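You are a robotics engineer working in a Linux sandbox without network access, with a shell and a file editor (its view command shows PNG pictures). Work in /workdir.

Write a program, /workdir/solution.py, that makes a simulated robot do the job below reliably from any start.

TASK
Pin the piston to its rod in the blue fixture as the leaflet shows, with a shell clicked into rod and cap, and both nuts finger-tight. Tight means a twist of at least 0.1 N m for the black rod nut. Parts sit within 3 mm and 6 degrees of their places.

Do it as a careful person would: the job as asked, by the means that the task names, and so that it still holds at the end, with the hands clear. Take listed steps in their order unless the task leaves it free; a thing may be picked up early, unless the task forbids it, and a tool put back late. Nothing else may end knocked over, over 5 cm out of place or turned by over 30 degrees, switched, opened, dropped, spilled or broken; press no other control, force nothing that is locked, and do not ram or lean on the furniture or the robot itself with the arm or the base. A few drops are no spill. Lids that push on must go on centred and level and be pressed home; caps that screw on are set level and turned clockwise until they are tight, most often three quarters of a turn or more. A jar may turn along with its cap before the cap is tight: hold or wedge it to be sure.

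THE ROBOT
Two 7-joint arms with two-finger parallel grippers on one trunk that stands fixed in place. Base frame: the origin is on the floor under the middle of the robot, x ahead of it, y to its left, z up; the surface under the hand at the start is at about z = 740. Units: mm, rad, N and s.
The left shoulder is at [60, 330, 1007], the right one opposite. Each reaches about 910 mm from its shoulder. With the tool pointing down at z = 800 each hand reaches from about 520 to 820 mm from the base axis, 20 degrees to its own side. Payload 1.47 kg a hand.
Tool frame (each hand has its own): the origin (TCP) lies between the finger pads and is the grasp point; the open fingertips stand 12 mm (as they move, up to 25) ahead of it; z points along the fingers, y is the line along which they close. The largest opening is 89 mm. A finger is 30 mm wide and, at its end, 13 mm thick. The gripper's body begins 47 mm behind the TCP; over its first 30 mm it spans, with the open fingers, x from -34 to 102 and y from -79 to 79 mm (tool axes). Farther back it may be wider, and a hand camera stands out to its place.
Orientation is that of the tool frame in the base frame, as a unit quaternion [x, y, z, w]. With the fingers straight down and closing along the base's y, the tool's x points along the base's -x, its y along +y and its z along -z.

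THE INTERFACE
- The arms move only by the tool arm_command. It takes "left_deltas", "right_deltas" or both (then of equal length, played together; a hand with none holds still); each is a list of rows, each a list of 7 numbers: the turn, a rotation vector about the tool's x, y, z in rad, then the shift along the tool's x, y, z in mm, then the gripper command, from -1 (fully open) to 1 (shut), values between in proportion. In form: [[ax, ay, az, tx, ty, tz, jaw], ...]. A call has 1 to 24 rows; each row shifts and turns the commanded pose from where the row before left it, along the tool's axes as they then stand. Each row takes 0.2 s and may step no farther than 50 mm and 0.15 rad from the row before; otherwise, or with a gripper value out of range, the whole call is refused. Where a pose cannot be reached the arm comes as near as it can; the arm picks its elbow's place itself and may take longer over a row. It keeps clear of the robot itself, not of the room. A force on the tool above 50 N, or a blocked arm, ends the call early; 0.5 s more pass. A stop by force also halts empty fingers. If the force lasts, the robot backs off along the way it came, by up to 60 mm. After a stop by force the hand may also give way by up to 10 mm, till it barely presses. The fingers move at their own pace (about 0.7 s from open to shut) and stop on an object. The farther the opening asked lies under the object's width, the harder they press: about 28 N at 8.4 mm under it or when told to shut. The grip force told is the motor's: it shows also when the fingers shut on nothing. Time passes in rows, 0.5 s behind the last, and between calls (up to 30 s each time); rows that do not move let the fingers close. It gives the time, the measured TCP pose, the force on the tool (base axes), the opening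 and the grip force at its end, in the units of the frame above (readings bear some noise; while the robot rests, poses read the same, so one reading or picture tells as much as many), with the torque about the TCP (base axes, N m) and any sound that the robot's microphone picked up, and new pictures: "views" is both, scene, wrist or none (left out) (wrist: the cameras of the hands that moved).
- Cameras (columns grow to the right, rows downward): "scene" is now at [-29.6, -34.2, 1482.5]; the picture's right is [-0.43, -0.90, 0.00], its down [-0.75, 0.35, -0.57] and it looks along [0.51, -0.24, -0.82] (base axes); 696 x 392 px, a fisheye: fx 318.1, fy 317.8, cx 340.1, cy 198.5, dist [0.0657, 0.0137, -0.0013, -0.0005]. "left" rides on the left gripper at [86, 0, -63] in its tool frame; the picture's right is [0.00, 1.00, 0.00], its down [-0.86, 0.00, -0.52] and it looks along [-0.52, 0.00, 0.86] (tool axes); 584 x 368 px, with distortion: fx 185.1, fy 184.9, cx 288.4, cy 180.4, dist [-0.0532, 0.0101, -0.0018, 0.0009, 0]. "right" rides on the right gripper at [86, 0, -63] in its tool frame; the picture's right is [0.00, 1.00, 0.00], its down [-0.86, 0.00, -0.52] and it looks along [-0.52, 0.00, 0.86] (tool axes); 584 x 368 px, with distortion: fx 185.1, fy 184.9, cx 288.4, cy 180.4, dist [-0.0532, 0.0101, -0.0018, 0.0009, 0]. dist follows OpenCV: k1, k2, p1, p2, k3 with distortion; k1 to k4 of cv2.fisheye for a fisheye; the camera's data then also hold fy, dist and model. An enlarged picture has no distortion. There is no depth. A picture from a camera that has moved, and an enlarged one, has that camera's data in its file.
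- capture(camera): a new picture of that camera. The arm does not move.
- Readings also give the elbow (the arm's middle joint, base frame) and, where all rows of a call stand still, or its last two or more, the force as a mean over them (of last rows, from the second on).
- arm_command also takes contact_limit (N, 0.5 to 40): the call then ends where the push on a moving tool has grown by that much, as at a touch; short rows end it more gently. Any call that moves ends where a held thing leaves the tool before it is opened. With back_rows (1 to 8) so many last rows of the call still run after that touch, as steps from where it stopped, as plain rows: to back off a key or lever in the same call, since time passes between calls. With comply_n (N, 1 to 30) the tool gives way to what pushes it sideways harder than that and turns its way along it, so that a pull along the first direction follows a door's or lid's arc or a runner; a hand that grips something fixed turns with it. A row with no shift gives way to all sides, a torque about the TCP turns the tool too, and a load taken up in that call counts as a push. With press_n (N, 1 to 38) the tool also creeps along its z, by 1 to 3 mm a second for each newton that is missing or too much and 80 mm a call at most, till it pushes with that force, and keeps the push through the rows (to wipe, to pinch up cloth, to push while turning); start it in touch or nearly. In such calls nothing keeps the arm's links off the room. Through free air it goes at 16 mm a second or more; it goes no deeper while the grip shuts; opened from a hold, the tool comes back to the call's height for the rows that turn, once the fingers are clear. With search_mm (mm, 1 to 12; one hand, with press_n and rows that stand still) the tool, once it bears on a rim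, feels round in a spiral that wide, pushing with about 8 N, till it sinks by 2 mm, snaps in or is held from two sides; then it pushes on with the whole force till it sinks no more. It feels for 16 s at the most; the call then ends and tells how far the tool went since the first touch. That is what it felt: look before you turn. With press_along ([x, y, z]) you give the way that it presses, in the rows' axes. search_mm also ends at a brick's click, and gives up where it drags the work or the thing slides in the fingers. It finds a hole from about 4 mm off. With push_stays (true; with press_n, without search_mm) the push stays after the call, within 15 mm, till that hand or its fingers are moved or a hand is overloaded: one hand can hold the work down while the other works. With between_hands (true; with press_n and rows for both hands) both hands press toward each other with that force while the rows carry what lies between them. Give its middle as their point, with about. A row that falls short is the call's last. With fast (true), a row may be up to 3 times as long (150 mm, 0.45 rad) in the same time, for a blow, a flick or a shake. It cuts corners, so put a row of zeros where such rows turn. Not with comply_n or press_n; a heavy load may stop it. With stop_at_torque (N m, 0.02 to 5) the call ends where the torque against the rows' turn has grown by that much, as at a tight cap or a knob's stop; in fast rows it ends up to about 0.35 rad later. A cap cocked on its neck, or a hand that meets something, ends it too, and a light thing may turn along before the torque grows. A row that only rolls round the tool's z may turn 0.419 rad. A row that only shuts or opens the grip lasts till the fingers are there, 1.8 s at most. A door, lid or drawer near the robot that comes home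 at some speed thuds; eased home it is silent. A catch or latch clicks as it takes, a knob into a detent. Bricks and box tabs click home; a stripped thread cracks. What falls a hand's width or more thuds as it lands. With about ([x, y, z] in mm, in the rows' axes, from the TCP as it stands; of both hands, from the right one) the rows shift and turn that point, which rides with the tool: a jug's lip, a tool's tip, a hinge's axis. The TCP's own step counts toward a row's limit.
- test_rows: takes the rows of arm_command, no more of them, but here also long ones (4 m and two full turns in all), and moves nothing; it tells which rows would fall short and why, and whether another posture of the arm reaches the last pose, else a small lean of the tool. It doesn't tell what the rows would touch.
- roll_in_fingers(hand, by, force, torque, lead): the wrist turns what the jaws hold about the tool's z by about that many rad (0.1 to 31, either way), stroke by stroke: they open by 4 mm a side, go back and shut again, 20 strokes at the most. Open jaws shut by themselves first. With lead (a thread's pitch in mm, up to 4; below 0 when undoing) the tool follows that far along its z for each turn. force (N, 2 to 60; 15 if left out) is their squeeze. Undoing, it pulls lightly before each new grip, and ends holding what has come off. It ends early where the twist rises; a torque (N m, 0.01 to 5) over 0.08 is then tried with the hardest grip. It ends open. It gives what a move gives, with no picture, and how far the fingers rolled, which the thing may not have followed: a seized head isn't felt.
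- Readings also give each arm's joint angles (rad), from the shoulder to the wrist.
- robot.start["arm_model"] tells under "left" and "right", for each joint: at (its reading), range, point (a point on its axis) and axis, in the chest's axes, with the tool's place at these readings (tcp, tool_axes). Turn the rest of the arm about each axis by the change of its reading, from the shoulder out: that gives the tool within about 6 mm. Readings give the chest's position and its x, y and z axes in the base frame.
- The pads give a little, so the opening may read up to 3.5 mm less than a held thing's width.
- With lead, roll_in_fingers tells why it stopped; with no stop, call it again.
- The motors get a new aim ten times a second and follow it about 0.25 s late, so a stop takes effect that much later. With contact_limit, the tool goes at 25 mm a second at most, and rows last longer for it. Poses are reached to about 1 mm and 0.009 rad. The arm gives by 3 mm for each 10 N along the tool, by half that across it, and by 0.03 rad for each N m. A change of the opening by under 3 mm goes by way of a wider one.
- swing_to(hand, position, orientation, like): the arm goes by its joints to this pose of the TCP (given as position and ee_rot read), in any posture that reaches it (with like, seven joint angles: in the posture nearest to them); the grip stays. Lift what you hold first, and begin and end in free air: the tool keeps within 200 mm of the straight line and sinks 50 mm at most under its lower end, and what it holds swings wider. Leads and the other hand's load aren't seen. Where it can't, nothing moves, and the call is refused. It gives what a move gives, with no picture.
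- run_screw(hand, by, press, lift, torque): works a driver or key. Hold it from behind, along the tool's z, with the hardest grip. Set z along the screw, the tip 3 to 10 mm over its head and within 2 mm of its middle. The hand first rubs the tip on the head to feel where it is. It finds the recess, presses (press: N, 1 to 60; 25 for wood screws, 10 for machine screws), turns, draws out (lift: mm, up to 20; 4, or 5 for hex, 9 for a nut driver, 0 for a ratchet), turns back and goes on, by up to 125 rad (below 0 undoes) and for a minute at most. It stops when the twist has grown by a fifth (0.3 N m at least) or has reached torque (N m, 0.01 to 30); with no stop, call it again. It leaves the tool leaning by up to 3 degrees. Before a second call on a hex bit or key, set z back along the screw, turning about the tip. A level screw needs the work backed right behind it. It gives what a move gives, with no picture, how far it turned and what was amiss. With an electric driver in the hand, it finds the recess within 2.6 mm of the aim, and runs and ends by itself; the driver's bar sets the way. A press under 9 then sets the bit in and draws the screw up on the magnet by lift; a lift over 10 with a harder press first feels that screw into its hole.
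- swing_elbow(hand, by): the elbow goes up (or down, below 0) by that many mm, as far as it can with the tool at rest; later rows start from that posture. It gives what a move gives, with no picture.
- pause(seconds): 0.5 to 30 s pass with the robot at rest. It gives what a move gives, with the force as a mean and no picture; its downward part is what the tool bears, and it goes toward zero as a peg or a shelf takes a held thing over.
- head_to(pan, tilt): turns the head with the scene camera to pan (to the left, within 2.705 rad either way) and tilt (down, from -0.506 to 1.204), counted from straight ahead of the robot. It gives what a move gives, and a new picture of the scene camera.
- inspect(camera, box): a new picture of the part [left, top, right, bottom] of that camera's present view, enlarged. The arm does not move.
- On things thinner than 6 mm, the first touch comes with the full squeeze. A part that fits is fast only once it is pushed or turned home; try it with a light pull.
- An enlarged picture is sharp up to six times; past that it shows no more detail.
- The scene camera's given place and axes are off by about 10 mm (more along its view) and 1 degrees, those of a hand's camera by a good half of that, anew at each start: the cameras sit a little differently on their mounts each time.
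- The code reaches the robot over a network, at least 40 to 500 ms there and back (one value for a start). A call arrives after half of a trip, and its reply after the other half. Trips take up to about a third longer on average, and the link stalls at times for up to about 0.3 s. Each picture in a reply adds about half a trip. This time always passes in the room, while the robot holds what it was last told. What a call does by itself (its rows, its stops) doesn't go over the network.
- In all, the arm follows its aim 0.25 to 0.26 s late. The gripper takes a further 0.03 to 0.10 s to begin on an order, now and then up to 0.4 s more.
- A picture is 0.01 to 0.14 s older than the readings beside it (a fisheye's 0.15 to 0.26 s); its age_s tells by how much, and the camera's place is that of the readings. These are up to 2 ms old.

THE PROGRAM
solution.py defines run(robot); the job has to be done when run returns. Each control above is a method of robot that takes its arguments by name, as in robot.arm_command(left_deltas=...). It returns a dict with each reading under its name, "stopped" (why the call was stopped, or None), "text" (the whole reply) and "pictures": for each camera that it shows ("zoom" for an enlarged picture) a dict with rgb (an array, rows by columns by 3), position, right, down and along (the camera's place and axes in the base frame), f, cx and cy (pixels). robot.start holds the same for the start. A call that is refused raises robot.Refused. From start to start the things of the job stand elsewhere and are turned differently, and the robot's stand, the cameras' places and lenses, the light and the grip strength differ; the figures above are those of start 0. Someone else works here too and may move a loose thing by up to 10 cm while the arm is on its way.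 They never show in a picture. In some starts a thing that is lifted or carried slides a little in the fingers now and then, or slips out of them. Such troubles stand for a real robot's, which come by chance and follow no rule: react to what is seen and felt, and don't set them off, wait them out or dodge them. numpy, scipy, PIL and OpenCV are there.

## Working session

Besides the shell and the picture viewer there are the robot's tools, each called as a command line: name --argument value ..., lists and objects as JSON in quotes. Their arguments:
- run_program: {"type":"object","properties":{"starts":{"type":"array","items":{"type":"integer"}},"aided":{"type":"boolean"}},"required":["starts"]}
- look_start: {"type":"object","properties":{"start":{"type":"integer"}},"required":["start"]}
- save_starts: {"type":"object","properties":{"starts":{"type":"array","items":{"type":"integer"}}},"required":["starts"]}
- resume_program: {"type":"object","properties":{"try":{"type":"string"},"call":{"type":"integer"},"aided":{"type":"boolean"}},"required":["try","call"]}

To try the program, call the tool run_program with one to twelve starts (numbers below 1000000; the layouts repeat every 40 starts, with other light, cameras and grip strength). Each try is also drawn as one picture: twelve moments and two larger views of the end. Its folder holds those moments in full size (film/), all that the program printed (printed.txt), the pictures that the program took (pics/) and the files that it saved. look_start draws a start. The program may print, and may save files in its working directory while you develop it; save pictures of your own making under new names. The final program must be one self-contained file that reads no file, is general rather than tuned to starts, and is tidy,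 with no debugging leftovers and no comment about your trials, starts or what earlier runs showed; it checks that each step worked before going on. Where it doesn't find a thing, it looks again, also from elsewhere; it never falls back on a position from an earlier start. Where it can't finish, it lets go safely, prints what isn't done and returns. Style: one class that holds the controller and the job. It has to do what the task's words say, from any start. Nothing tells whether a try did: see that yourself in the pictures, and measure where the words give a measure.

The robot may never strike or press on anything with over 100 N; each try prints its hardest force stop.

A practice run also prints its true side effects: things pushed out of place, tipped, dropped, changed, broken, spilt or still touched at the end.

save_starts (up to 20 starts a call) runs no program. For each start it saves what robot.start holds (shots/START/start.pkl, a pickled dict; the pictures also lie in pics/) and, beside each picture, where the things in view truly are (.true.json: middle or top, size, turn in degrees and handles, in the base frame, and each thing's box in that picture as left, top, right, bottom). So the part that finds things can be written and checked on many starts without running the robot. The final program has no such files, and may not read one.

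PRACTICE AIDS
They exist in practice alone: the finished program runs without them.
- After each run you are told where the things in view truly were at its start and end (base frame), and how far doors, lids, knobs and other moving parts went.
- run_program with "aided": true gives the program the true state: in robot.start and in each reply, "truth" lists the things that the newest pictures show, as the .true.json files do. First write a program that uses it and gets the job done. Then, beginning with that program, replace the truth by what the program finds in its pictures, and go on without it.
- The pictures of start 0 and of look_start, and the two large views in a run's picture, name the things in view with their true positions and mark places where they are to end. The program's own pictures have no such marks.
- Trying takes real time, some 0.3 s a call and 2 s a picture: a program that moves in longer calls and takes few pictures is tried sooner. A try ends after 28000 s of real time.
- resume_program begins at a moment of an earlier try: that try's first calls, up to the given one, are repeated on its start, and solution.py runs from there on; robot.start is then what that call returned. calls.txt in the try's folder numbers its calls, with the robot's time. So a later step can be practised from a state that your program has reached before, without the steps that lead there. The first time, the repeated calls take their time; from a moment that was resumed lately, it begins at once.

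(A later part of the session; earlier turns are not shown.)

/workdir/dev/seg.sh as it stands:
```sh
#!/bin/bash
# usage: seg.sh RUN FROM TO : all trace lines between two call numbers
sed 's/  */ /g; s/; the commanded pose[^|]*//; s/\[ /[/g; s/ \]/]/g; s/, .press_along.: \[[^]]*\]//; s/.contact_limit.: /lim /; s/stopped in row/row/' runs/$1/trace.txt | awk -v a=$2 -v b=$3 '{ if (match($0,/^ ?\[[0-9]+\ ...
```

```bash
cd /workdir; cat src/e_job.py
```

```text
# ---------------------------------------------------------------- the job

PARKED = shift(380, 380, 1100)
ROBOT_ITSELF = blocks([block(-90, 40, -50, 50, 700, 1600), block(-100, 500, 250, 480, 1050, 1450),
                       block(-50, 150, 240, 420, 700, 1300), block(-100, 160, -500, 500, 600, 740)])
LITTER = blocks([block(-290, 125, -227, 320, 0, 40)])
LANE = blocks([block(-200, 0, -45, 45, 0, 40)])
OVER_MAT, BOWS = (-120, 50, 120), ((0, 0), (0.6, 0), (0, 60), (0.6, 60), (0, 130), (1, 130))
STANDOFF, LIFT, TRIES = 65, 40, 10
TIGHT = 0.2         # N m
TOUCHING = -0.2     # the room, as ease rates it, at which a link all but touches
LOOKOUTS = (-190, 30), (-120, -110), (-120, 150), (-250, 0)
TILES = [[(x, y, 0) for x in xs for y in ys] for xs, ys in (
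    ((-290, -60), (-215, 80)), ((-290, -60), (20, 320)), ((-110, 125), (-215, 80)), ((-110, 125), (20, 320)),
    ((105, 260), (-215, 320)))]
ON_TABLE, IN_HAND, SLID = (4, 4, 0.3, 0.2, 0.2, 5), (0.4, 0.3, 0.4, 0.4, 0.6, 0.4), (2, 0.4, 2, 2, 4, 2)
HUNG = (0.8, 1, 0.15, 0.1, 0.3, 0.6)
SEATS = dict(   # where a part comes from, its play on the way, and how far off it may sit; in mm and degrees
    piston=((-56, 0, 0), (2, 2, 0.2, 0.2, 0.2, 3), (2, 2.5, 2, 2, 2, 4)),
    rod=((0, 0, 20), (1, 1.5, 0.5, 0.5, 0.7, 1), (3, 3, 2, 2, 2, 4)),
    pin=((-20, 0, 0), (3, 1, 1, 0.1, 1, 1), (9, 3, 3, 9, 5, 5)),
    cap=((0, 0, -35), (1, 1, 1, 1, 1, 1), (2.5, 2.5, 2, 2.5, 4, 4)))
WAYS_UP = [(turn(Z, azimuth) @ turn(Y, tilt))[:3, Z] for azimuth, tilt in
           ((0, 0), (180, 37), (90, 37), (-90, 37), (-45, 45), (135, 20), (-135, 20), (90, 9), (180, 90))]


def rows_along(corners, step, jaw):
    poses = densify(np.array([corners]), step, 0.13)[0]
    return [[*np.roll(untwist(inv(a) @ b), 3).tolist(), jaw] for a, b in zip(poses, poses[1:])]


def lowering(poses):
    """Paths that lower a part to these poses."""
    return np.stack([shift(z=LIFT) @ poses, poses], 1)


class PistonJob:
    """Drives the right arm through the leaflet's steps. Whatever goes wrong in a step raises RuntimeError."""

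    def __init__(self, robot):
        self.robot, self.reply = robot, robot.start
        self.arm = make_arm(robot.start)
        self.lens = robot.start['pictures']['right']
        self.correction = np.eye(4)     # from the camera's given pose to its true one
        self.biases = []                # from the tool's reading to its pose in each picture
        self.aimed = self.tool()        # where the tool comes to rest under the present command
        self.jaw = -1.0
        self.way_out = []               # poses by which the hand leaves the work that it is at
        self.bench = None               # pose of the fixture
        self.surveyed = False           # whether all that lies on the table is known
        self.backgrounds = {}           # how the bench looked from each lookout at first, without the parts
        self.held = self.grip = None
        self.snapped = False
        self.mishaps = 0                # in the present step
        self.random = np.random.default_rng(0)
        kinds = dict(piston=piston_kind(), rod=rod_kind(), pin=pin_kind(), cap=cap_kind(), shell=shell_kind(),
                     nut=nut_kind())
        self.parts = [Record(number=number, name=name, kind=kinds[name], pose=None, in_hand=None, place=None)
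                      for number, name in enumerate(('piston', 'rod', 'cap', 'pin', 'shell', 'shell', 'nut', 'nut'))]
        self.piston, self.rod, self.cap, self.pin = self.parts[:4]

    # ------------------------------------------------------------ controller

    def call(self, control, **arguments):
        reply = getattr(self.robot, control)(**arguments)
        self.reply = {**self.reply, **reply}
        self.snapped |= 'snap' in reply['text']
        return reply

    def act(self, control, **arguments):
        """Moves the robot and watches the load; tells why the move was stopped, if it was."""
        reply = self.call(control, **arguments)
        self.aimed = self.tool()
        if self.held and (self.gap() < self.grip.width - 5 or 'left the tool' in reply['text']
                          or 'thud' in reply['text']):
            raise RuntimeError(f'the {self.held.name} has slipped')
        return reply['stopped']

    def reading(self, hand='right'):
        return frame(self.reply[f'{hand}_position'], Rotation.from_quat(self.reply[f'{hand}_ee_rot']).as_matrix())

    def bias(self):
        return np.median(self.biases or [np.zeros(6)], 0)

    def tool(self):
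        return compound(self.bias(), self.reading())

    def joints(self):
        return np.array(self.reply['right_joint angles'])

    def gap(self):
        return float(np.clip(self.reply['right_finger_gap'], 0, WIDEST))

    def send(self, rows, hand='right', **options):
        for first in range(0, len(rows), 24):
            stopped = self.act('arm_command', **{f'{hand}_deltas': rows[first:first + 24]}, **options)
            if stopped:
                return stopped
        return None

    def go(self, corners, step, **options):
        """Goes straight from corner to corner. After slow moves the reading's scatter is averaged out."""
        if self.bench is not None:
            self.check_links(corners)
        stopped = self.send(rows_along([self.aimed, *corners], step, self.jaw), **options)
        error = untwist(inv(corners[-1]) @ self.tool())
        if not stopped and step < 6 and norm(error[:3]) < 1.6:
            self.aimed = corners[-1] @ twist(0.4 * error)
        return stopped

    def move(self, *corners, step=40):
        """Goes through the corners and makes sure of arriving."""
        for _ in range(2):
            stopped = self.go(corners, step)
            distance, angle = offset(self.tool(), corners[-1])
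            if stopped or distance > 25:
                raise RuntimeError(f'a move ended {distance:.0f} mm short ({stopped})')
            if distance < 5 and angle < 2:
                return
            corners = corners[-1:]
        raise RuntimeError('the arm does not reach its aim')

    def glide(self, target):
        """Goes straight to a target, the last bit in short legs that take out the arm's lag."""
        way = densify(np.array([[self.aimed, target]]), 1)[0]
        for short, step in ((7, 12), (3.5, 4), (0, 4)):
            if short == 0 or len(way) > short + 2:
                self.move(way[-1 - int(short)], step=step)

    def feel(self, target, limit, step=1.5):
        """Goes gently toward the target; tells whether a touch ended the move."""
        return bool(self.go([target], step, contact_limit=limit))

    def press(self, direction, force, seconds, **options):
        along = (np.array(direction, float) @ self.tool()[:3, :3]).tolist()
        self.send([[0, 0, 0, 0, 0, 0, self.jaw]] * round(5 * seconds), press_n=force, press_along=along, **options)

    def set_gap(self, gap):
        self.jaw, aimed = float(np.clip(1 - 2 * gap / WIDEST, -1, 1)), self.aimed
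        self.send([[0, 0, 0, 0, 0, 0, self.jaw]])
        if offset(aimed, self.aimed)[0] < 1.6:
            self.aimed = aimed

    def swing(self, *postures):
        """Goes by the joints through the postures, in pieces so short that the robot cannot choose another way."""
        for start, end in zip([self.joints(), *postures], postures):
            change = abs((end - start) * (1, 1, 1, 1, 1, 1, 0.6)).max()
            for joints in np.linspace(start, end, int(change / 0.3 + 0.75) + 1)[1:]:
                before, pose = self.tool(), forward(self.arm, joints[None])[0][0]
                try:
                    stopped = self.act('swing_to', hand='right', position=pose[:3, 3].tolist(), like=joints.tolist(),
                                       orientation=Rotation.from_matrix(pose[:3, :3]).as_quat().tolist())
                except self.robot.Refused:
                    stopped = self.go([pose], 20)
                if stopped or abs(self.joints() - joints).max() > 1.2 or self.link_room(self.joints()) < TOUCHING:
                    self.way_out = [before]
                    raise RuntimeError(f'a swing went astray ({stopped})')

    # ------------------------------------------------------------ finding a way

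    def furniture(self):
        return [(SURROUNDINGS, self.bench), (FIXTURE.boxes, self.bench), (PIN_HOLDER.boxes, self.bench @ HOLDER),
                (ROBOT_ITSELF, np.eye(4))]

    def obstacles(self, without=(), aloft=False):
        """All that the hand must keep clear of; aloft, or before a survey, that is all low on the table."""
        parts = [(part.kind.boxes, part.pose) for part in self.parts
                 if part.pose is not None and part is not self.held and part not in without]
        return gather(self.furniture() + parts + [(LITTER, self.bench)] * (aloft or not self.surveyed))

    def hand_and_load(self):
        load = [(self.held.kind.boxes, self.held.in_hand)] if self.held else []
        return gather([(hand_boxes(round(self.gap())), np.eye(4)), *load])

    def link_room(self, joints):
        return ease(self.arm, joints, self.obstacles())[0]

    def check_links(self, corners):
        """Makes sure that no link of the arm would come to touch something on straight ways through the corners."""
        way = densify(np.array([[self.tool(), *corners]]), 12)
        room = self.link_room(follow(self.arm, self.joints()[None], way)[0][0])
        if room.min() < min(room[0] - 0.1, TOUCHING):
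            raise RuntimeError('the arm would come too close to something')

    def in_free_air(self, poses, margin):
        """Whether the hand and its load are clear of everything, and the load is over the table's free part."""
        free = clearance(poses, self.hand_and_load(), self.obstacles(aloft=True), far=margin + 1) > margin
        x, y, _ = np.moveaxis(apply(inv(self.bench), poses[..., :3, 3]), -1, 0)
        return free & (x > MAT[0] + 15) & (y < MAT[3] + 15) if self.held else free

    def gateways(self, pose, joints, margin):
        """Places in free air to which straight ways lead from a pose, with their joint angles and distances."""
        lengths, fixed = np.arange(0, 241, 10), self.obstacles()
        righting = np.cross(pose[:3, Z], (0, 0, -1)) / 150
        steps = [np.r_[direction, 0, 0, 0] for direction in (-pose[:3, Z], *WAYS_UP)]
        steps += [np.r_[direction, righting] for direction in WAYS_UP[:3]]
        ways = np.array([[compound(length * step, pose) for length in lengths] for step in steps])
        track, kept = follow(self.arm, np.tile(joints, (len(ways), 1)), ways)
        margins, room = ease(self.arm, track, fixed), clearance(ways, self.hand_and_load(), fixed, far=6)
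        kept &= (margins > np.minimum(margins[..., :1], 0) - 0.1).all(0) & (room > room[:, :1] - 2)
        free = np.logical_and.accumulate(kept, 1) & (margins[:2].min(0) > 0) & self.in_free_air(ways, margin + 4)
        free &= np.cumsum(free, 1) % 5 == 1
        free[1:, 0] = False
        return ways[free], track[free], lengths[free.nonzero()[1]]

    def passable(self, tracks, margin, by_rows=False):
        """Which of these dense tracks of joint angles the arm can run through with its load."""
        good = ease(self.arm, tracks, self.obstacles())[:3 if by_rows else 2].min((0, 2)) > 0
        for some in (np.s_[3::6], np.s_[:]):
            if good.any():
                tools = forward(self.arm, tracks[good, some].reshape(-1, 7))[0]
                good[good] = self.in_free_air(tools, margin).reshape(good.sum(), -1).all(1)
        return good

    def swingable(self, corners, margin):
        """Which of these series of postures the arm can swing through."""
        return self.passable(filled_in(corners), margin)

    def crossable(self, outs, ins, starts, ends, margin):
        """Between which pairs of poses straight rows lead from the one posture to the other."""
        tracks, kept = follow(self.arm, starts, densify(np.stack([outs, ins], 1), 15, 0.08))
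        good = np.flatnonzero(kept.all(1) & (abs(tracks[:, -1] - ends).max(1) < 0.2))
        return good[self.passable(tracks[good], margin, by_rows=True)] if len(good) else good

    def hazard(self, corners):
        """The length of each series of postures; with a load, weighted by how far it would fall or go astray."""
        tracks = filled_in(corners, 18)
        steps = norm(np.diff(tracks, axis=1), axis=2)
        if self.held:
            loads = inv(self.bench) @ forward(self.arm, tracks[:, 1:].reshape(-1, 7))[0] @ self.held.in_hand
            x, y, z = (loads[:, :3] @ np.r_[self.held.kind.middle, 1]).T
            steps *= (z + 2 * np.hypot(x - x.clip(-210, -50), y - y.clip(-60, 120))).reshape(steps.shape) ** 2
        return steps.sum(1)

    def detour(self, start, end, inward, margin):
        """Postures through which the arm can swing from start to end in a roundabout way; None if none are found."""
        first, last = forward(self.arm, np.array([start, end]))[0][:, :3, 3]
        found = []
        for spread in (0.15, 0.4, 0.8, 0.4):
            shares, pulls = self.random.uniform((0.2, 0), (0.8, 1.5), (120, 1, 2)).transpose(2, 0, 1)
            vias = start + shares * (end - start) + self.random.normal(0, spread, (120, 7))
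            aims = forward(self.arm, vias)[0]
            aims[:, :3, 3] = first + shares * (last - first) + pulls * inward + self.random.normal(0, 70, (120, 3))
            vias = pursue(self.arm, vias, aims, 4)[0]
            vias = vias[ease(self.arm, vias, self.obstacles()).min(0) > 0.3]
            near, far = (vias[self.swingable(np.stack([joints + 0 * vias, vias], 1), margin)]
                         for joints in (start, end)) if len(vias) else ((), ())
            series = np.array([(start, one, other, end) for one in near[:30] for other in far[:30]])
            if len(series):
                series = series[np.argsort(self.hazard(series))[:60]]
                found += list(series[self.swingable(series, margin)][:1])
            if found and not self.held:
                break
        return found[self.hazard(np.array(found)).argmin()] if found else None

    def tightened(self, corners, margin):
        """Bends a series of postures bit by bit to lessen its hazard for the load."""
        if not self.held:
            return corners
        corners = filled_in(corners[None], 6)[0]
        shares = np.linspace(0, 1, len(corners))[:, None]
        for spread in np.geomspace(0.25, 0.05, 30):
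            peaks, widths = self.random.uniform((0, 0.1), (1, 0.5), (200, 1, 1, 2)).transpose(3, 0, 1, 2)
            bumps = np.exp(-((shares - peaks) / widths) ** 2) * (shares % 1 > 0)
            trials = corners + bumps * self.random.normal(0, spread, (200, 1, 7))
            trials[0] = corners
            order = np.argsort(self.hazard(trials))
            trials = trials[order[:order.argmin() + 1][:50:3]]
            corners = next(iter(trials[self.swingable(trials, margin)]), corners)
        return corners
< truncated lines 273-280 >
...d, self.held.kind.middle) if self.held else np.zeros(3)
        inward = apply(self.bench, OVER_MAT) - (self.tool() + target)[:3, 3] / 2
        for rank, bow in enumerate([*BOWS, None] if self.held else [None, *BOWS]):
            for first in range(0, min(length.size, 160), 20):
                i, j = pairs[:, first:first + 20]
                for k in self.crossable(outs[i], ins[j], starts[i], ends[j], margin) if rank == 0 else ():
                    return outs[i[k]], ins[j[k]], []
                series = np.stack([starts[i], ends[j]], 1) if bow is None else bent_swings(
                    self.arm, starts[i], ends[j], point, bow[0] * inward + (0, 0, bow[1]))
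                for k in np.flatnonzero(self.swingable(series, margin)):
                    return outs[i[k]], ins[j[k]], self.tightened(series[k], margin) if rank else series[k]
        for i, j in pairs.T[:length.size // 2 + 1:length.size // 10 + 1]:
            corners = self.detour(starts[i], ends[j], inward, margin)
            if corners is not None:
                return outs[i], ins[j], self.tightened(corners, margin)
        return None

    def seek_room(self):
        """Takes that one of many short steps, drawn by chance, which leaves the arm and the hand the most room."""
        pose, fixed = self.tool(), self.obstacles()
        steps = self.random.normal((0, 0, 15, 0, 0, 0), (25, 25, 25, 0.12, 0.12, 0.12), (300, 6))
        ways = np.array([[compound(share * step, pose) for share in np.linspace(0, 1, 9)] for step in steps])
        track, kept = follow(self.arm, np.tile(self.joints(), (len(ways), 1)), ways)
        margins = np.array([*ease(self.arm, track, fixed), clearance(ways, self.hand_and_load(), fixed, far=30) / 30])
        good = (kept & (margins > np.minimum(margins[..., :1], 0.3) - 0.07).all(0)).all(1)
        if good.any():
            merit = np.minimum(margins[:, good, -1], 1).sum(0) - norm(steps[good, :3], axis=1) / 300
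            self.move(ways[good][merit.argmax(), -1], step=15)

    def travel(self, target, joints):
        """Brings the hand through free air to the target, arriving in the given posture."""
        step = 25 if self.held else 40
        for margin in (14, 14, 10, 10, 6):
            found = self.route(target, joints, margin)
            if not found:
                self.seek_room()
                continue
            out, gateway, postures = found
            if not len(postures):
                self.move(out, gateway, target, step=step)
                return
            if offset(self.tool(), out)[0] > 4:
                self.move(out, step=step)
            self.swing(*postures)
            if max(offset(self.tool(), target)) > 4:
                self.move(target, step=step)
            return
        raise RuntimeError('no clear way leads there')

    # ------------------------------------------------------------ looking

    def take(self, reply, camera):
        view = make_view(reply['pictures'][camera], self.correction, self.gap())
        reading, before = self.reading(), self.bias()
        self.biases.append(untwist(frame(view.tool[:3, 3] - reading[:3, 3], view.tool[:3, :3] @ reading[:3, :3].T)))
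        self.aimed = compound(self.bias() - before, self.aimed)
        return view

    def look(self, points, margin=8):
        """An enlarged picture that holds the points, with so many mm around them."""
        lens = self.lens
        wide = Record(camera=self.tool() @ CAMERA @ self.correction, f=lens['f'], centre=(lens['cx'], lens['cy']),
                      bend=lens['dist'])
        pixels, size = project(wide, points), np.array(lens['rgb'].shape[1::-1])
        half = np.maximum(np.ptp(pixels, axis=0) / 2 + margin * magnification(wide, np.mean(points, 0)), size / 14)
        half = np.minimum(half, size / 2 - 1)
        middle = np.clip((pixels.min(0) + pixels.max(0)) / 2, half, size - 1 - half)
        box = np.r_[middle - half, middle + half].round().astype(int).tolist()
        return self.take(self.call('inspect', camera='right', box=box), 'zoom')

    def face(self, point, stances):
        """Points the camera at a place from the first easy one of the (azimuth, tilt, distance) stances."""
        poses = np.array([frame(point, (hand_axes(azimuth, tilt) @ CAMERA)[:3, :3]) @ shift(z=-distance) @ inv(CAMERA)
                          for azimuth, tilt, distance in stances])
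        fixed = self.obstacles()
        cost, joints = best_postures(self.arm, poses[:, None], fixed, self.joints())
        cost += 0.3 * np.arange(len(poses))
        cost[clearance(poses, self.hand_and_load(), fixed) < 19] = np.inf
        if np.isfinite(cost.min()):
            self.travel(poses[cost.argmin()], joints[cost.argmin()])
        return np.isfinite(cost.min())

    def screens(self, view, without=()):
        """What may hide a part in this view."""
        things = [(finger_shapes(view.gap).whole, view.tool), (FIXTURE.shape, self.bench),
                  (PIN_HOLDER.shape, self.bench @ HOLDER)]
        for part in self.parts:
            pose = view.tool @ part.in_hand if part is self.held else part.pose
            if pose is not None and part not in without:
                things.append((part.kind.shape, pose))
        return things

    # ------------------------------------------------------------ getting ready

    def park_left_arm(self):
        start = self.reading('left')
        for _ in range(2):
            self.send(rows_along([self.reading('left'), frame(PARKED[:3, 3], start[:3, :3])], 45, -1.0), hand='left')
            if self.reading('left')[Y, 3] > PARKED[Y, 3] - 30:
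                return
        raise RuntimeError('the left arm does not get out of the way')

    def find_bench(self):
        view = make_view(self.lens, self.correction, WIDEST)
        for x, y in ((0, 0), (60, 60), (-60, 60), (0, 60)):
            if x or y:
                self.move(shift(x, y) @ self.tool())
                view = self.take(self.call('capture', camera='right'), 'right')
            self.bench = find_mat(view)
            if self.bench is not None:
                return
        raise RuntimeError('the mat with the fixture is not to be seen')

    def sight_fixture(self):
        """Fits the fixture, wherever the camera's error puts it in the picture."""
        view = self.look(apply(self.bench, FIXTURE.shape.points), margin=22)
        screens = [(finger_shapes(view.gap).whole, view.tool)]
        pose, _ = slide(view, FIXTURE.shape, self.bench, 35, screens)
        result = fit([view], FIXTURE.shape, pose, (15, 15, 15, 2, 2, 2), lambda _: screens, basis=pose,
                     reaches=(5, 3.5, 2.5, 1.6, 1, 0.7))
        return view, result

    def sight_fingers(self):
        shapes = finger_shapes(round(self.gap(), 1))
        view = self.look(apply(self.tool(), shapes.plates.points), margin=4)
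        pose = view.camera @ inv(CAMERA @ self.correction)
        pose, _ = slide(view, shapes.plates, pose, 4, [(shapes.links, pose)])
        return view, fit([view], shapes.plates, pose, (3, 3, 3, 0.3, 0.3, 0.3), lambda _: [(shapes.links, pose)],
                         basis=pose, reaches=(1.2, 0.8, 0.5, 0.4))

    def calibrate(self):
        """Finds the fixture and the camera's true place on the hand."""
        sightings, fingers, misfit = [], [], np.inf
        for azimuth, tilt in ((0, 45), (-60, 45), (-90, 15), (60, 15), (0, 5), (-30, 25), (30, 35), (-60, 0)):
            stances = [(azimuth * share, tilt + more, distance) for share in (1, 0.7) for more in (0, -10, 10)
                       for distance in (260, 310)]
            if not self.face(apply(self.bench, (0, 0, 70)), stances):
                continue
            view, result = self.sight_fixture()
            if result.share > 0.5:
                sightings = [(view, result), *(seen for seen in sightings if seen[1].share > 0.8 * result.share)]
                self.correction, self.bench, misfit = solve_camera(sightings, fingers, self.bench)
            if len(sightings) >= 5 and misfit < 2:
                break
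        else:
            raise RuntimeError('the fixture cannot be measured')
        for y in (40, 110, -30):
            self.face(apply(self.bench, (-110, y, 0)), [(0, 25, 230), (0, 10, 230), (-40, 20, 230)])
            for gap in (WIDEST, 30):
                self.set_gap(gap)
                view, result = self.sight_fingers()
                if result.share > 0.5:
                    fingers.append((view, result))
            self.set_gap(WIDEST)
            if fingers:
                break
        self.correction, self.bench, _ = solve_camera(sightings, fingers, self.bench)

    # ------------------------------------------------------------ finding the parts

    def find_parts(self, view, wanted):
        """Checks that the wanted parts lie where they were, and searches the view for those that do not."""
        lining = self.placed('cap')
        maps, screens = colour_maps(view, self.bench), self.screens(view, without=[*wanted, lining])
        if lining:
            maps['steel'] = maps['both']
        holder = screens.pop(2)
        for shape, pose in screens:
            blank_out(maps, view, shape, pose)
        fixed, level = gather(self.furniture()), self.bench[Z, 3]

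        def accept(part, results, enough=1.1):
            best = max(results, key=lambda result: result.merit, default=None)
            good = best and (best.share > enough or best.share > 0.6 and best.merit > 0.35)
            part.pose = settled(part.kind, best.pose, level) if good else None
            if good:
                screens.append((part.kind.shape, part.pose))
                blank_out(maps, view, *screens[-1])

        screens.append(holder)
        for part in wanted:
            last = self.bench @ PIN_REST if part.pose is None and part.name == 'pin' else part.pose
            accept(part, [] if last is None else [judge(view, part.kind, last, maps, screens)], enough=0.78)
        blank_out(maps, view, *holder)
        for part in wanted:
            if part.pose is None:
                results = []
                for pose, unusual in candidates(view, part.kind, maps, screens, level):
                    if clearance(shift(z=4) @ pose, part.kind.boxes, fixed) > -5:
                        results.append(judge(view, part.kind, pose, maps, screens))
                        results[-1].merit *= 0.75 if unusual else 1
                accept(part, results)

    def hunt(self, part, views):
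        """The pose of a part that has fallen onto or against something, from the lookouts' views; None if not found."""
        marks, unlike = [], [other for other in self.parts if other.kind.colour == 'steel' != part.kind.colour]
        for lookout, view in views.items():
            maps, (fingers, *others) = colour_maps(view, self.bench), self.screens(view, without=unlike)
            news = dict(changed=changes(view, self.backgrounds.get(lookout, view), self.bench[Z, 3] + 40))
            for screen in (fingers, *others):
                blank_out(maps, view, *screen)
            for screen in (fingers, *others[2:]):
                blank_out(news, view, *screen)
            on_mat = np.where(maps[part.kind.colour], 1, -0.6 if part.kind.colour == 'copper' else maps['pale'])
            marks.append(np.where(maps['mat'], on_mat, news['changed']))
        views, fixed, results = list(views.values()), gather(self.furniture()), []
        for pose, cover in tumble(views, marks, part.kind, self.bench, self.random):
            result = fit(views, part.kind.shape, pose, (5, 5, 5, 10, 10, 10), self.screens,
                         reaches=(*np.geomspace(max(3, part.kind.size / 30), 2, 4), 1.3, 1))
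            result.merit = result.share + 0.5 * cover
            if result.share > 0.5 and cover > 0.2 and clearance(result.pose, part.kind.boxes, fixed) > -12:
                results.append(result)
            if len(results) >= 5 and max(found.share for found in results) > 0.75:
                break
        if not results:
            return None
        pose = max(results, key=lambda result: result.merit).pose
        return pose @ turn(X, -np.degrees(np.arctan2(pose[Z, Y], pose[Z, Z]))) if part.name == 'pin' else pose

    def overlook(self, x, y):
        return any(self.face(apply(self.bench, (x, y, 0)), [(0, tilt, distance)])
                   for distance in (450, 410, 370) for tilt in (15, 5))

    def survey(self):
        """Brings the places of the loose parts up to date, looking from elsewhere while one is missing.

        Gives those that do not lie properly on the table.
        """
        wanted, views = self.loose(seen=False), {}
        for lookout in LOOKOUTS:
            if (wanted or not self.backgrounds) and self.overlook(*lookout):
                self.set_gap(WIDEST)
                views[lookout] = join_views([self.look(apply(self.bench, tile), margin=0) for tile in TILES])
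                self.find_parts(views[lookout], wanted)
                wanted = [part for part in wanted if part.pose is None]
        for part in wanted:
            part.pose = self.hunt(part, views)
        for lookout, view in views.items():
            if lookout not in self.backgrounds:
                self.backgrounds[lookout] = without(view, self.screens(view)[3:])
        self.surveyed = True
        return [part for part in wanted if part.pose is not None]

    def loose(self, seen=True):
        return [part for part in self.parts if not part.place and (part.pose is not None or not seen)]

    def measure(self, part, spread, moves=(np.eye(4),), reach=6):
        """Fits a part from close by; spread tells how far it may be from where it is thought to be.

        Failing that it is sought within reach of where the moves take it, a held part's in the tool's axes.
        """
        held, shape = part is self.held, part.kind.shape
        extent = [self.load()] if held else [part.pose, *(part.pose @ move for move in moves)]
        view = self.look(np.concatenate([apply(pose, shape.points) for pose in extent]), margin=reach + 2)
        screens, plane = self.screens(view, without=[part]), None if held else np.eye(3)[Z]
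        poses = [view.tool @ move @ part.in_hand if held else part.pose @ move for move in moves]
        slid = sorted((slide(view, shape, pose, reach, screens, plane) for pose in poses), key=lambda found: -found[1])
        starts = [(view.tool @ part.in_hand if held else part.pose, spread)]
        starts += [(pose, SLID if held else spread) for pose, _ in slid[:6]]
        results = [fit([view], shape, *start, lambda _: screens, view.tool if held else None,
                       reaches=(2.5, 1.6, 1, 0.6, 0.4)) for start in starts]
        for result in results:
            result.share *= min(1, result.count / (0.4 * results[0].count + 1))
            result.in_hand = inv(view.tool) @ result.pose
        return max(results, key=lambda result: result.share + 0.06 * (result is results[0]))
```

```bash
cd /workdir; sed -n 268,284p src/e_job.py; cat src/d_arm.py; cat dev/harness.py; cat dev/off.py
```

```text
            trials[0] = corners
            order = np.argsort(self.hazard(trials))
            trials = trials[order[:order.argmin() + 1][:50:3]]
            corners = next(iter(trials[self.swingable(trials, margin)]), corners)
        return corners

    def route(self, target, joints, margin):
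        """A way to the target: the gateways out and in, and the postures between them unless rows lead across."""
        outs, starts, away = self.gateways(self.tool(), self.joints(), margin)
        ins, ends, back = self.gateways(target, joints, margin)
        length = away[:, None] + 0.5 * norm(outs[:, None, :3, 3] - ins[:, :3, 3], axis=2) + back
        pairs = np.array(np.unravel_index(np.argsort(length, axis=None), length.shape))
        point = apply(self.held.in_hand, self.held.kind.middle) if self.held else np.zeros(3)
        inward = apply(self.bench, OVER_MAT) - (self.tool() + target)[:3, 3] / 2
        for rank, bow in enumerate([*BOWS, None] if self.held else [None, *BOWS]):
            for first in range(0, min(length.size, 160), 20):
                i, j = pairs[:, first:first + 20]


# ---------------------------------------------------------------- the arm

def make_arm(start):
    model, chest = start['arm_model']['right'], squared(start['chest position'], start['chest axes'])
    axes = np.array(model['axis']) @ chest[:3, :3].T
    axes /= norm(axes, axis=1)[:, None]
    tool = squared(model['tcp'], model['tool_axes'])
    return Record(at=np.array(model['at']), limits=np.array(model['range']), points=apply(chest, model['point']),
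                  axes=axes, cross=np.cross(np.eye(3), axes[:, None]), tool=chest @ tool)


def forward(arm, joints):
    """Tool pose, joint points, joint axes and Jacobian (lengths in units of 300 mm) for each set of joint angles."""
    rotation, origin = np.tile(np.eye(3), (len(joints), 1, 1)), np.zeros((len(joints), 3))
    points, axes = np.empty((2, len(joints), 7, 3))
    for i, (angle, cross) in enumerate(zip((joints - arm.at).T[..., None, None], arm.cross)):
        points[:, i], axes[:, i] = rotation @ arm.points[i] + origin, rotation @ arm.axes[i]
        rotation = rotation @ (np.eye(3) + np.sin(angle) * cross + (1 - np.cos(angle)) * (cross @ cross))
        origin = points[:, i] - rotation @ arm.points[i]
    tool = np.tile(np.eye(4), (len(joints), 1, 1))
    tool[:, :3, :3], tool[:, :3, 3] = rotation, origin
    tool = tool @ arm.tool
    jacobian = np.concatenate([np.cross(axes, tool[:, None, :3, 3] - points) / 300, axes], 2).swapaxes(1, 2)
    return tool, points, axes, jacobian


def pursue(arm, joints, targets, rounds):
    """Moves the joints toward the targets by the least change, as the robot does. Gives joints and the miss in mm."""
    for _ in range(rounds):
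        tool, _, _, jacobian = forward(arm, joints)
        spin = Rotation.from_matrix(targets[:, :3, :3] @ tool[:, :3, :3].swapaxes(1, 2)).as_rotvec()
        error = np.c_[(targets[:, :3, 3] - tool[:, :3, 3]) / 300, spin]
        back = jacobian.swapaxes(1, 2)
        change = (back @ np.linalg.solve(jacobian @ back + 2e-4 * np.eye(6), error[..., None]))[..., 0]
        joints = joints + change * np.minimum(1, 0.5 / (abs(change).max(1, keepdims=True) + 1e-9))
    return joints, 300 * norm(error, axis=1)


def follow(arm, joints, ways):
    """The joint angles along each of the dense ways, and where the arm keeps to it."""
    track, kept = [], []
    for targets in ways.swapaxes(0, 1):
        joints, miss = pursue(arm, joints, targets, 2)
        track.append(joints)
        kept.append(miss < 8)
    return np.stack(track, 1), np.stack(kept, 1)


def filled_in(corners, count=36):
    """Each series of postures with so many steps in all between its corners."""
    legs = np.linspace(corners[:, :-1], corners[:, 1:], max(1, count // (corners.shape[1] - 1)), False, axis=2)
    return np.concatenate([legs.reshape(len(corners), -1, 7), corners[:, -1:]], 1)


def bent_swings(arm, starts, ends, point, bow):
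    """Postures from each start to its end, such that a point that rides with the tool goes straight but for a bow."""
    count = int(np.clip(abs(ends - starts).max() / 0.4, 2, 9)) + 1
    joints, shares = np.linspace(starts, ends, count, axis=1).reshape(-1, 7), np.linspace(0, 1, count)[:, None]
    first, last = (forward(arm, some)[0][:, None, :3] @ np.r_[point, 1] for some in (starts, ends))
    aims = (first + shares * (last - first) + np.sqrt(4 * shares * (1 - shares)) * bow).reshape(-1, 3)
    for share in (0.4, 0.7, 1, 1, 1):
        tool, points, axes, _ = forward(arm, joints)
        places = tool[:, :3] @ np.r_[point, 1]
        slopes = np.cross(axes, places[:, None] - points)
        pull = np.linalg.solve(slopes.swapaxes(1, 2) @ slopes + 400 * np.eye(3), (aims - places)[..., None])
        joints = joints + share * (slopes @ pull)[..., 0]
    return joints.reshape(-1, count, 7)


def postures(arm, targets):
    """Several sets of joint angles for each target (elbow in five places, wrist both ways), and which reach it."""
    wrist = targets[:, :3, 3] - 250 * targets[:, :3, Z] - arm.points[0]
    seeds = np.array([(*shoulder, 1.6, *hand) for hand in ((0, 1.2, 0), (2.2, -0.6, 0), (-2.2, -0.6, 0))
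                      for shoulder in ((0, 0.2, 0), (1, 0.6, -0.9), (-1, 0.6, 0.9), (-1, -0.6, 0.9), (1, -0.5, -0.9))])
    joints = (seeds + np.arctan2(wrist[:, Y], wrist[:, X])[:, None, None] * np.eye(7)[0]).reshape(-1, 7)
    targets = np.repeat(targets, len(seeds), axis=0)
    rest = forward(arm, joints)[0][:, :3, :3].swapaxes(1, 2) @ targets[:, :3, :3]
    joints[:, 6] = np.arctan2(rest[:, 1, 0] - rest[:, 0, 1], rest[:, 0, 0] + rest[:, 1, 1])
    joints, miss = pursue(arm, joints, targets, 14)
    joints[:, ::2] = (joints[:, ::2] + np.pi) % (2 * np.pi) - np.pi
    return joints.reshape(-1, len(seeds), 7), (miss < 1).reshape(-1, len(seeds))


def ease(arm, joints, obstacles):
    """Room for the links, travel in the joints and agility: 0 where they run out, 1 where they are ample."""
    flat = joints.reshape(-1, 7)
    if len(flat) > 600:
        batches = [ease(arm, flat[first:first + 600], obstacles) for first in range(0, len(flat), 600)]
        return np.concatenate(batches, 1).reshape(3, *joints.shape[:-1])
    tool, points, axes, jacobian = forward(arm, flat)
    elbow, wrist, flange = points[:, 3], points[:, 4], points[:, 6]
    forearm, aside = [wrist - back * axes[:, 4] for back in (80, 160, 240)], -70 * axes[:, 3]
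    links = np.stack([elbow, elbow + aside, (elbow + forearm[2]) / 2 + aside, forearm[2] + aside, *forearm,
                      wrist - 40 * axes[:, 5], wrist + 25 * axes[:, 5], flange - 95 * axes[:, 6],
                      flange - 30 * axes[:, 6]], 1)
    room = (point_distance(links, obstacles).min(2) - (70, 72, 72, 72, 72, 62, 62, 57, 62, 57, 45)).min(1)
    hand = (tool[:, None] @ np.array([[0, 0, -10, 1], [95, 0, -80, 1], [0, 55, -65, 1], [0, -55, -65, 1],
                                      [0, 0, -130, 1]])[..., None])[..., :3, 0]
    upper = np.stack([arm.points[0] + share * (points[:, 2] - arm.points[0]) for share in (0, 0.35, 0.7)], 1)
    column = np.broadcast_to(arm.points[0] - np.outer((80, 170, 260), (0, 0, 1)), upper.shape)
    for outer, inner, apart in ((hand, np.concatenate([upper, column, links[:, 3:7]], 1), 85),
                                (links[:, 7:], np.concatenate([upper, column], 1), 115),
                                (links[:, 4:9], arm.points[0] + 70 * axes[:, 1:2], 143)):
        room = np.minimum(room, norm(outer[:, :, None] - inner[:, None], axis=3).min((1, 2)) - apart)
    travel = np.minimum(flat - arm.limits[:, 0], arm.limits[:, 1] - flat).min(1)
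    agility = np.sqrt(np.maximum(np.linalg.eigvalsh(jacobian @ jacobian.swapaxes(1, 2))[:, 0], 0))
    margins = (room - 5) / 50, (travel - 0.12) / 0.45, (agility - 0.08) / 0.15
    return np.array(margins).reshape(3, *joints.shape[:-1])


def strain(arm, joints, obstacles, least):
    """How awkward each posture is; infinite where it leaves less than the least margin."""
    margins = ease(arm, joints, obstacles)
    return np.where(margins.min(0) < least, np.inf, 3 * (np.maximum(1 - margins, 0) ** 2).sum(0))


def best_postures(arm, ways, obstacles, near, least=0.05):
    """For each way, the cost of the easiest posture in which the arm can follow it, and its first joint angles.

    The ways lie close together, so those that end turned alike are rated once.
    """
    _, distinct, alike = np.unique(np.round(ways[:, -1, :3, :3].reshape(-1, 9) + 1e-4, 1), True, True, axis=0)
    joints, reached = postures(arm, ways[distinct, -1])
    cost = np.where(reached, strain(arm, joints, obstacles, least), np.inf)
    extra = 0.35 * norm(joints - np.broadcast_to(near, (len(ways), 7))[distinct, None], axis=2) + 0.25 * abs(joints[..., 4])
    cost[np.argsort(np.argsort(cost + extra)) >= 4] = np.inf
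    way, seed = np.nonzero(np.isfinite(cost))
    if len(way):
        track, kept = follow(arm, joints[way, seed], densify(ways[distinct, ::-1], 35)[way])
        joints[way, seed] = track[:, -1]
        cost[way, seed] = np.where(kept, strain(arm, track, obstacles, least), np.inf).max(1)
    best = alike, (cost + extra).argmin(1)[alike]
    return (cost + extra)[best], pursue(arm, joints[best], ways[:, 0], 3)[0]


# ================================================================ DEV HARNESS
import pickle, time, base64, zlib, traceback
np.set_printoptions(precision=2, suppress=True, linewidth=200)
import builtins
TRACE = open('trace.txt', 'w')
def print(*a, **k):
    builtins.print(*a, file=TRACE, flush=True)
def tell(*a):
    print(*a); builtins.print(*a)
def d6(T):
    w = untwist(T); return np.r_[w[:3], np.degrees(w[3:])]
TRUE_NAMES = {'piston':'piston','connecting rod':'rod','piston pin':'pin','rod cap':'cap','bearing shell':'shell','black rod nut':'nut'}
def desc(T):
    z=T[:3,2]; x=T[:3,0]; return f"t{np.degrees(np.arccos(np.clip(-z[2],-1,1))):.0f}a{np.degrees(np.arctan2(z[1],z[0])) if z[2]>-.999 else np.degrees(np.arctan2(x[1],x[0])):.0f}{'U' if x[2]>-.01 else 'D'}"
class Dev(PistonJob):
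    ncall = 0
    log = []
    quiet = False
    def call(self, control, **a):
        t0 = time.process_time()
        try:
            r = super().call(control, **a)
        except self.robot.Refused as e:
            print('   REFUSED', control, e, {k: np.array(v).round(3).tolist() for k, v in a.items() if k in ('position', 'orientation', 'like')}, 'from', self.joints(), self.reading()[:3, 3]); raise
        self.ncall += 1
        if control == 'roll_in_fingers' and not hasattr(self, 'kk'): self.kk = 1; print(list(r), r['stopped'])
        if 'truth' in r: self.truth = r['truth']
        if control in ('inspect', 'capture'):
            pic = r['pictures']['zoom' if control == 'inspect' else a['camera']]
            self.log.append(dict(n=self.ncall, pic={k: v for k, v in pic.items() if k != 'rgb'}, gap=self.gap(), tag=getattr(self, 'tag', ''), truth=r.get('truth'),
                                 correction=self.correction, bench=self.bench, reading=self.reading(), q=self.joints(),
                                 parts=[(p.name, p.pose, p.in_hand if p is self.held else None, p.place) for p in self.parts]))
            print(f'  [{self.ncall}] {control} {getattr(self, "tag", "")}')
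        else:
            rows = a.get('right_deltas') or a.get('left_deltas') or []
            o = {k: v for k, v in a.items() if 'deltas' not in k and k not in ('hand', 'position', 'orientation', 'like')}
            T = self.tool() if self.bench is None else inv(self.bench) @ self.tool()
            extra = ''
            if control == 'swing_to': extra = f"dq {abs(self.joints() - a.get('like', 0)).max():.2f} q {self.joints()}"
            txt = r.get('text', '')
            notes = [l for l in txt.split('\n') if l and not l.startswith(('time', 'left_', 'right_', 'chest', 'head', 'right joints allow', 'left joints allow'))]
            print(f"  [{self.ncall}] t{r['time']:.0f} {control[:5]} n{len(rows)} {o or ''} at {T[:3, 3]} F{np.array(r['right_force'])} M{np.array(r['right_torque'])} gap {r['right_finger_gap']} {extra} {' | '.join(notes).replace('the force on the tool changed by as much as was asked', 'TOUCH').replace('(right hand)', '')[:500]}")
        return r
    def glide(self, target):
        super().glide(target); print('   glide err', d6(inv(frame(target[:3, 3])) @ self.tool() @ inv(target) @ frame(target[:3, 3])))
    def feel(self, target, limit, step=1.5):
        r = super().feel(target, limit, step)
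        if self.held and (r or step < 4): print('>> felt', r, self.held.name, d6(inv(self.bench) @ self.load()))
        return r
    def measure(self, part, spread, *a, **k):
        self.tag = ('wide ' if k.get('reach') else 'hand ' if part is self.held else 'see ') + part.name
        pose = self.load() if part is self.held else part.pose
        r = super().measure(part, spread, *a, **k)
        ref = self.tool() if part is self.held else frame(pose[:3, 3], self.bench[:3, :3])
        self.log[-1]['fit'] = r.pose; self.log[-1]['part'] = [i for i, p in enumerate(self.parts) if p is part][0]
        print(f'>> {self.tag} share {r.share:.2f} n{r.count} change', d6(inv(ref) @ r.pose @ inv(pose) @ ref), 'at', d6(inv(self.bench) @ r.pose), self.true(part.name))
        return r
    def attempt(self, step):
        label = getattr(step, '__name__', '').strip('<>') + str(8 - len(self.parts) + sum(bool(p.place) for p in self.parts))
        self.label = label
        if self.bench is not None: self.snapshot(label)
        r = super().attempt(step)
        if step == self.get_ready: print('correction', d6(self.correction), 'bench', d6(self.bench))
        if not r: tell('gave up', label)
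        return r
    def distrust_grip(self):
        super().distrust_grip()
        if self.bench is not None: self.snapshot(f'trouble{self.ncall}')
    def true(self, name):
        return [(apply(inv(self.bench), t['centre']).round(1).tolist(), t['yaw'], t['tilt']) for t in getattr(self, 'truth', None) or [] if TRUE_NAMES.get(t['name']) == name]
    def survey(self):
        self.tag = 'over'; r = super().survey()
        print('>> survey', ' '.join(p.name + ' MISSING' if p.pose is None else f"{p.name}{apply(inv(self.bench) @ p.pose, p.kind.middle).round()}{'' if p.pose[2, 2] > .9 or p.name == 'rod' else '(TURNED)'}" for p in self.parts if not p.place))
        return r
    def hunt(self, part, views):
        t0 = time.process_time(); T = super().hunt(part, views)
        pickle.dump(dict(part=part.number, parts=[(p.number, p.name, p.pose, p.place) for p in self.parts], joins=self.joins, bench=self.bench, last=len(self.log), lookouts=list(views), found=T), open(f'hunt_{self.ncall}_{part.number}.pkl', 'wb'))
        print('HUNT', part.name, None if T is None else (apply(inv(self.bench) @ T, part.kind.middle).round(), d6(inv(self.bench) @ T)[3:].round()), f'{time.process_time() - t0:.0f}s')
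        return T
    def plan(self, part, *a, **k):
        t0 = time.process_time(); r = super().plan(part, *a, **k)
        print('>> plan', part.name, r and f"cost {r.cost:.1f} {r.grip.name} {desc(r.way[1])} -> {'LAY' + str(d6(inv(self.bench) @ r.laying[-1])) if r.laying is not None else desc(r.put[-2])}", f'{time.process_time() - t0:.1f}s')
        return r
    def sight_fixture(self):
        self.tag = 'fix'; return super().sight_fixture()
    def sight_fingers(self):
        self.tag = 'fingers'; v, r = super().sight_fingers(); print('share', r.share, r.count, d6(inv(v.tool) @ r.pose)); return v, r
    def snapshot(self, label):
        state = dict(correction=self.correction, bias=self.biases, bench=self.bench, jaw=self.jaw, ncall=self.ncall, arm=vars(self.arm),
                     lens={k: v for k, v in self.lens.items() if k != 'rgb'}, parts=[(p.number, p.name, p.pose, p.place) for p in self.parts], joins=self.joins,
                     held=self.held and (self.held.number, self.held.in_hand, vars(self.grip)), way_out=self.way_out, q=self.joints())
        pickle.dump(state, open(f'state_{label}.pkl', 'wb')); print('== snapshot', label, 'call', self.ncall)
    joins = ()
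    def join(self, host, part, pose):
        self.joins = (*self.joins, (host.number, part.number, pose)); super().join(host, part, pose)
    def dump(self):
        pickle.dump(self.log, open('log.pkl', 'wb'))
def restore(robot, path):
    st = pickle.load(open('/workdir/runs/' + path + '.pkl', 'rb'))
    s0 = pickle.load(open('/workdir/shots/0/start.pkl', 'rb'))
    now = dict(robot.start)
    class R:
        Refused = robot.Refused
        start = {**s0, **{k: v for k, v in now.items() if k != 'pictures'}}
        def __getattr__(self, k): return getattr(robot, k)
    j = Dev(R()); j.arm = Record(**st['arm']); j.lens = dict(st['lens'], rgb=s0['pictures']['right']['rgb'])
    j.correction, j.biases, j.bench, j.jaw, j.ncall = st['correction'], st['bias'], st['bench'], st['jaw'], st['ncall']
    put_back(j, st); j.aimed = j.tool()
    return j
def put_back(j, st):
    P = list(j.parts)
    for h, p, T in st['joins']: j.join(P[h], P[p], T)
    for n, _, T, place in st['parts']: P[n].pose, P[n].place = T, place
    j.surveyed = True; j.way_out = st['way_out']
    if st['held']:
        n, T, g = st['held']; j.held = P[n]; j.held.in_hand = T; j.grip = Record(**g)
exec(open('/workdir/dev/fake.py').read())
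import traceback
def desc(T):
    z=T[:3,2]; x=T[:3,0]; return f"t{np.degrees(np.arccos(np.clip(-z[2],-1,1))):.0f}a{np.degrees(np.arctan2(z[1],z[0])) if z[2]>-.999 else np.degrees(np.arctan2(x[1],x[0])):.0f}{'U' if x[2]>-.01 else 'D'}"
LAST={}
_bent=bent_swings
def bent_swings(*a): LAST['bow']=a[-1]; return _bent(*a)
class Off(PistonJob):
    line=''
    def note(s,*a): pass
    def survey(s):
        s.face(apply(s.bench,(-190,30,0)),[(0, tilt, distance) for distance in (450, 410, 370) for tilt in (15, 5)]); s.set_gap(89); s.surveyed=True; return []
    def measure(s,part,spread,*a,**k):
        if part is s.held: part.in_hand=twist(s.random.normal(0,[.3,.1,.3,.002,.006,.002]))@part.in_hand
        return Record(in_hand=part.in_hand,pose=s.load() if part is s.held else part.pose,share=.9,count=500)
    def pick(s,part,plan):
        s.robot.want=plan.grip.width; s.line+=f' {getattr(plan,"cost",0):.0f}{plan.grip.name[:2]}:{desc(plan.way[1])}'+('>L' if getattr(plan,'laying',1) is not None else '>'+desc(plan.put[-2])); super().pick(part,plan)
    def set_gap(s,gap):
        s.robot.width=getattr(s.robot,'want',None) if gap==0 else None
        s.robot.want=None if gap==0 else getattr(s.robot,'want',None)
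        super().set_gap(gap)
    def feel(s,target,limit,step=1.5):
        if limit==8 and s.held and s.held.name=='piston': target=s.aim(s.bench@PISTON_SEAT)
        s.go([target],20); s.snapped=True; return False
    def press(s,*a,**k): s.reply['text']='it sank'
    def swing(s,*p):
        if s.held and len(p)>2 and 'bow' in LAST: s.line+=f" b{LAST['bow'].round().astype(int).tolist()}".replace(', ',',')
        super().swing(*p)
    def detour(s,a,b,w,m):
        LAST.clear()
        t=time.time(); r=super().detour(a,b,w,m); s.line+=f' {"D" if s.held else "d"}{0 if r is None else 2}'+('' if m==14 else f'({m})'); return r
def job(s):
    j=Off(Fake(s)); j.bench=bench0(s); TP=true_parts(truth0(s))
    for p in list(j.parts):
        k=[i for i,(n,T) in enumerate(TP) if n==p.name]
        if k: p.pose=TP.pop(k[0])[1]
        else: p.pose=None
    return j
def whole(s):
    j=job(s); t0=time.time()
    for label, step in [('room', j.make_room), ('piston', j.seat_piston), ('rod', j.seat_rod), ('pin', j.seat_pin), ('push', j.push_pin), ('shell1', j.line_rod), ('shell2', j.line_cap), ('cap', j.seat_cap),
                            ('nut1', lambda: j.screw_nut('left')), ('nut2', lambda: j.screw_nut('right')), ('nut3', lambda: j.screw_nut('left'))]:
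        j.line+=' |'+label
        for k in range(4):
            try:
                if j.held: j.robot.want=j.grip.width
                j.recover(); j.survey(); step(); break
            except Exception as e:
                j.line+=' TROUBLE '+repr(e)+traceback.format_exc()[-400:]*(not isinstance(e,RuntimeError)); j.distrust_grip()
        else:
            j.line+=' FAIL'; break
    print(s,j.line,f'{time.time()-t0:.0f}s n{j.robot.n}',flush=True); return j
```

```bash
cd /workdir; W=260 bash dev/seg.sh 033_start14 112 140
```

```text
>> hand piston share 0.86 n604 change [0.97 -0.13 0.29 0.09 0.22 -0.05] at [-34.25 -140.16 40.41 0.22 0.11 0.2] [([-34.8, -140.3, 65.8], 90.0, 0)]
 [113] t177 arm_c n7 {lim 5} at [-39.15 -133.92 33.99] F[0.7 0.7 -2.9] M[0.03 -0.02 -0.01] gap 72.0 
 [114] t179 arm_c n10 {lim 2} at [-38.85 -132.82 29.59] F[-1.4 0.7 -1.8] M[0. 0.02 -0.01] gap 72.0 row 8 : TOUCH
>> felt True piston [-35.59 -138.67 0.57 0.14 0.08 -0.29]
 [115] t180 arm_c n1 at [-38.55 -132.82 29.79] F[-0.2 -0.6 0.3] M[-0.01 0.01 -0.01] gap 86.3 
 [116] t182 arm_c n5 at [-47.41 -118. 92.19] F[0.3 -0.6 0.2] M[0.01 0. 0.01] gap 86.3 
 [117] t187 arm_c n19 at [-131.97 29.39 349.59] F[0.5 0.3 0.] M[-0.02 0.01 0.] gap 86.3 
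 [118] t188 arm_c n1 at [-131.97 29.39 349.59] F[0. -0.3 -0.4] M[-0.01 0.01 0.] gap 86.3 
>> survey piston[-36. -138. 25.] rod[-49. 156. 10.] cap[-164. 8. 14.] pin[-140. -100. 28.] shell[-229. -139. 11.] shell[-211. 169. 11.] nut[-190. 251. 5.] nut[-76. 57. 5.]
>> plan piston cost 7.3 skirts t50a-0U -> t50a0U 0.6s
 [124] t193 arm_c n1 at [-131.98 29.37 349.59] F[0.3 0.4 0.1] M[-0.01 0. 0.02] gap 86.3 
 [125] t196 arm_c n11 at [-88.53 -123.63 162.29] F[2.7 -2.3 1.9] M[0.15 0.24 0.18] gap 86.3 the right forearm leant on something, up to 49 N | hardest press of base, trunk or arm so far: 41 N | stops so far: 1 | row 10 : the arm was blocked (forearm on somethi
Trouble: a move ended 85 mm short (row 10 (right hand): the arm was blocked (forearm on something outside)
== snapshot trouble125 call 125
 [126] t200 arm_c n8 at [-130.47 31.57 353.09] F[0. 0.1 0.] M[0.02 0. 0.02] gap 86.3 the right forearm leant on something, up to 34 N | hardest press of base, trunk or arm so far: 41 N | stops so far: 1
 [127] t201 arm_c n1 at [-130.37 31.67 353.09] F[0.1 -0.1 0.4] M[0.02 0.01 -0.06] gap 86.3 hardest press of base, trunk or arm so far: 41 N | stops so far: 1
>> survey piston[-36. -138. 25.] rod[-49. 156. 10.] cap[-165. 8. 14.] pin[-140. -100. 28.] shell[-229. -139. 11.] shell[-211. 169. 11.] nut[-190. 251. 5.] nut[-76. 57. 5.]
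>> plan piston cost 10.3 skirts t50a-0U -> t50a0U 0.6s
 [133] t206 arm_c n1 at [-130.48 31.68 353.21] F[-0.9 0.2 0.1] M[0. 0.01 -0.02] gap 86.3 hardest press of base, trunk or arm so far: 41 N | stops so far: 1
 [134] t209 arm_c n11 at [-93.64 -124.81 157.71] F[-0.8 -0.5 -0.2] M[0.01 -0.06 0.03] gap 86.3 the right forearm leant on something, up to 51 N | hardest press of base, trunk or arm so far: 41 N | stops so far: 2 | row 10 : the arm was blocked (forearm on some
Trouble: a move ended 80 mm short (row 10 (right hand): the arm was blocked (forearm on something outside)
== snapshot trouble134 call 134
 [135] t212 arm_c n8 at [-129.19 29.28 347.01] F[-0.6 0.2 -0.2] M[0.03 -0.03 0.04] gap 86.3 the right forearm leant on something, up to 29 N | hardest press of base, trunk or arm so far: 41 N | stops so far: 2
 [136] t213 arm_c n1 at [-129.19 29.08 347.11] F[0.4 -0.5 0.4] M[0.01 0. 0.01] gap 86.3 hardest press of base, trunk or arm so far: 41 N | stops so far: 2
```

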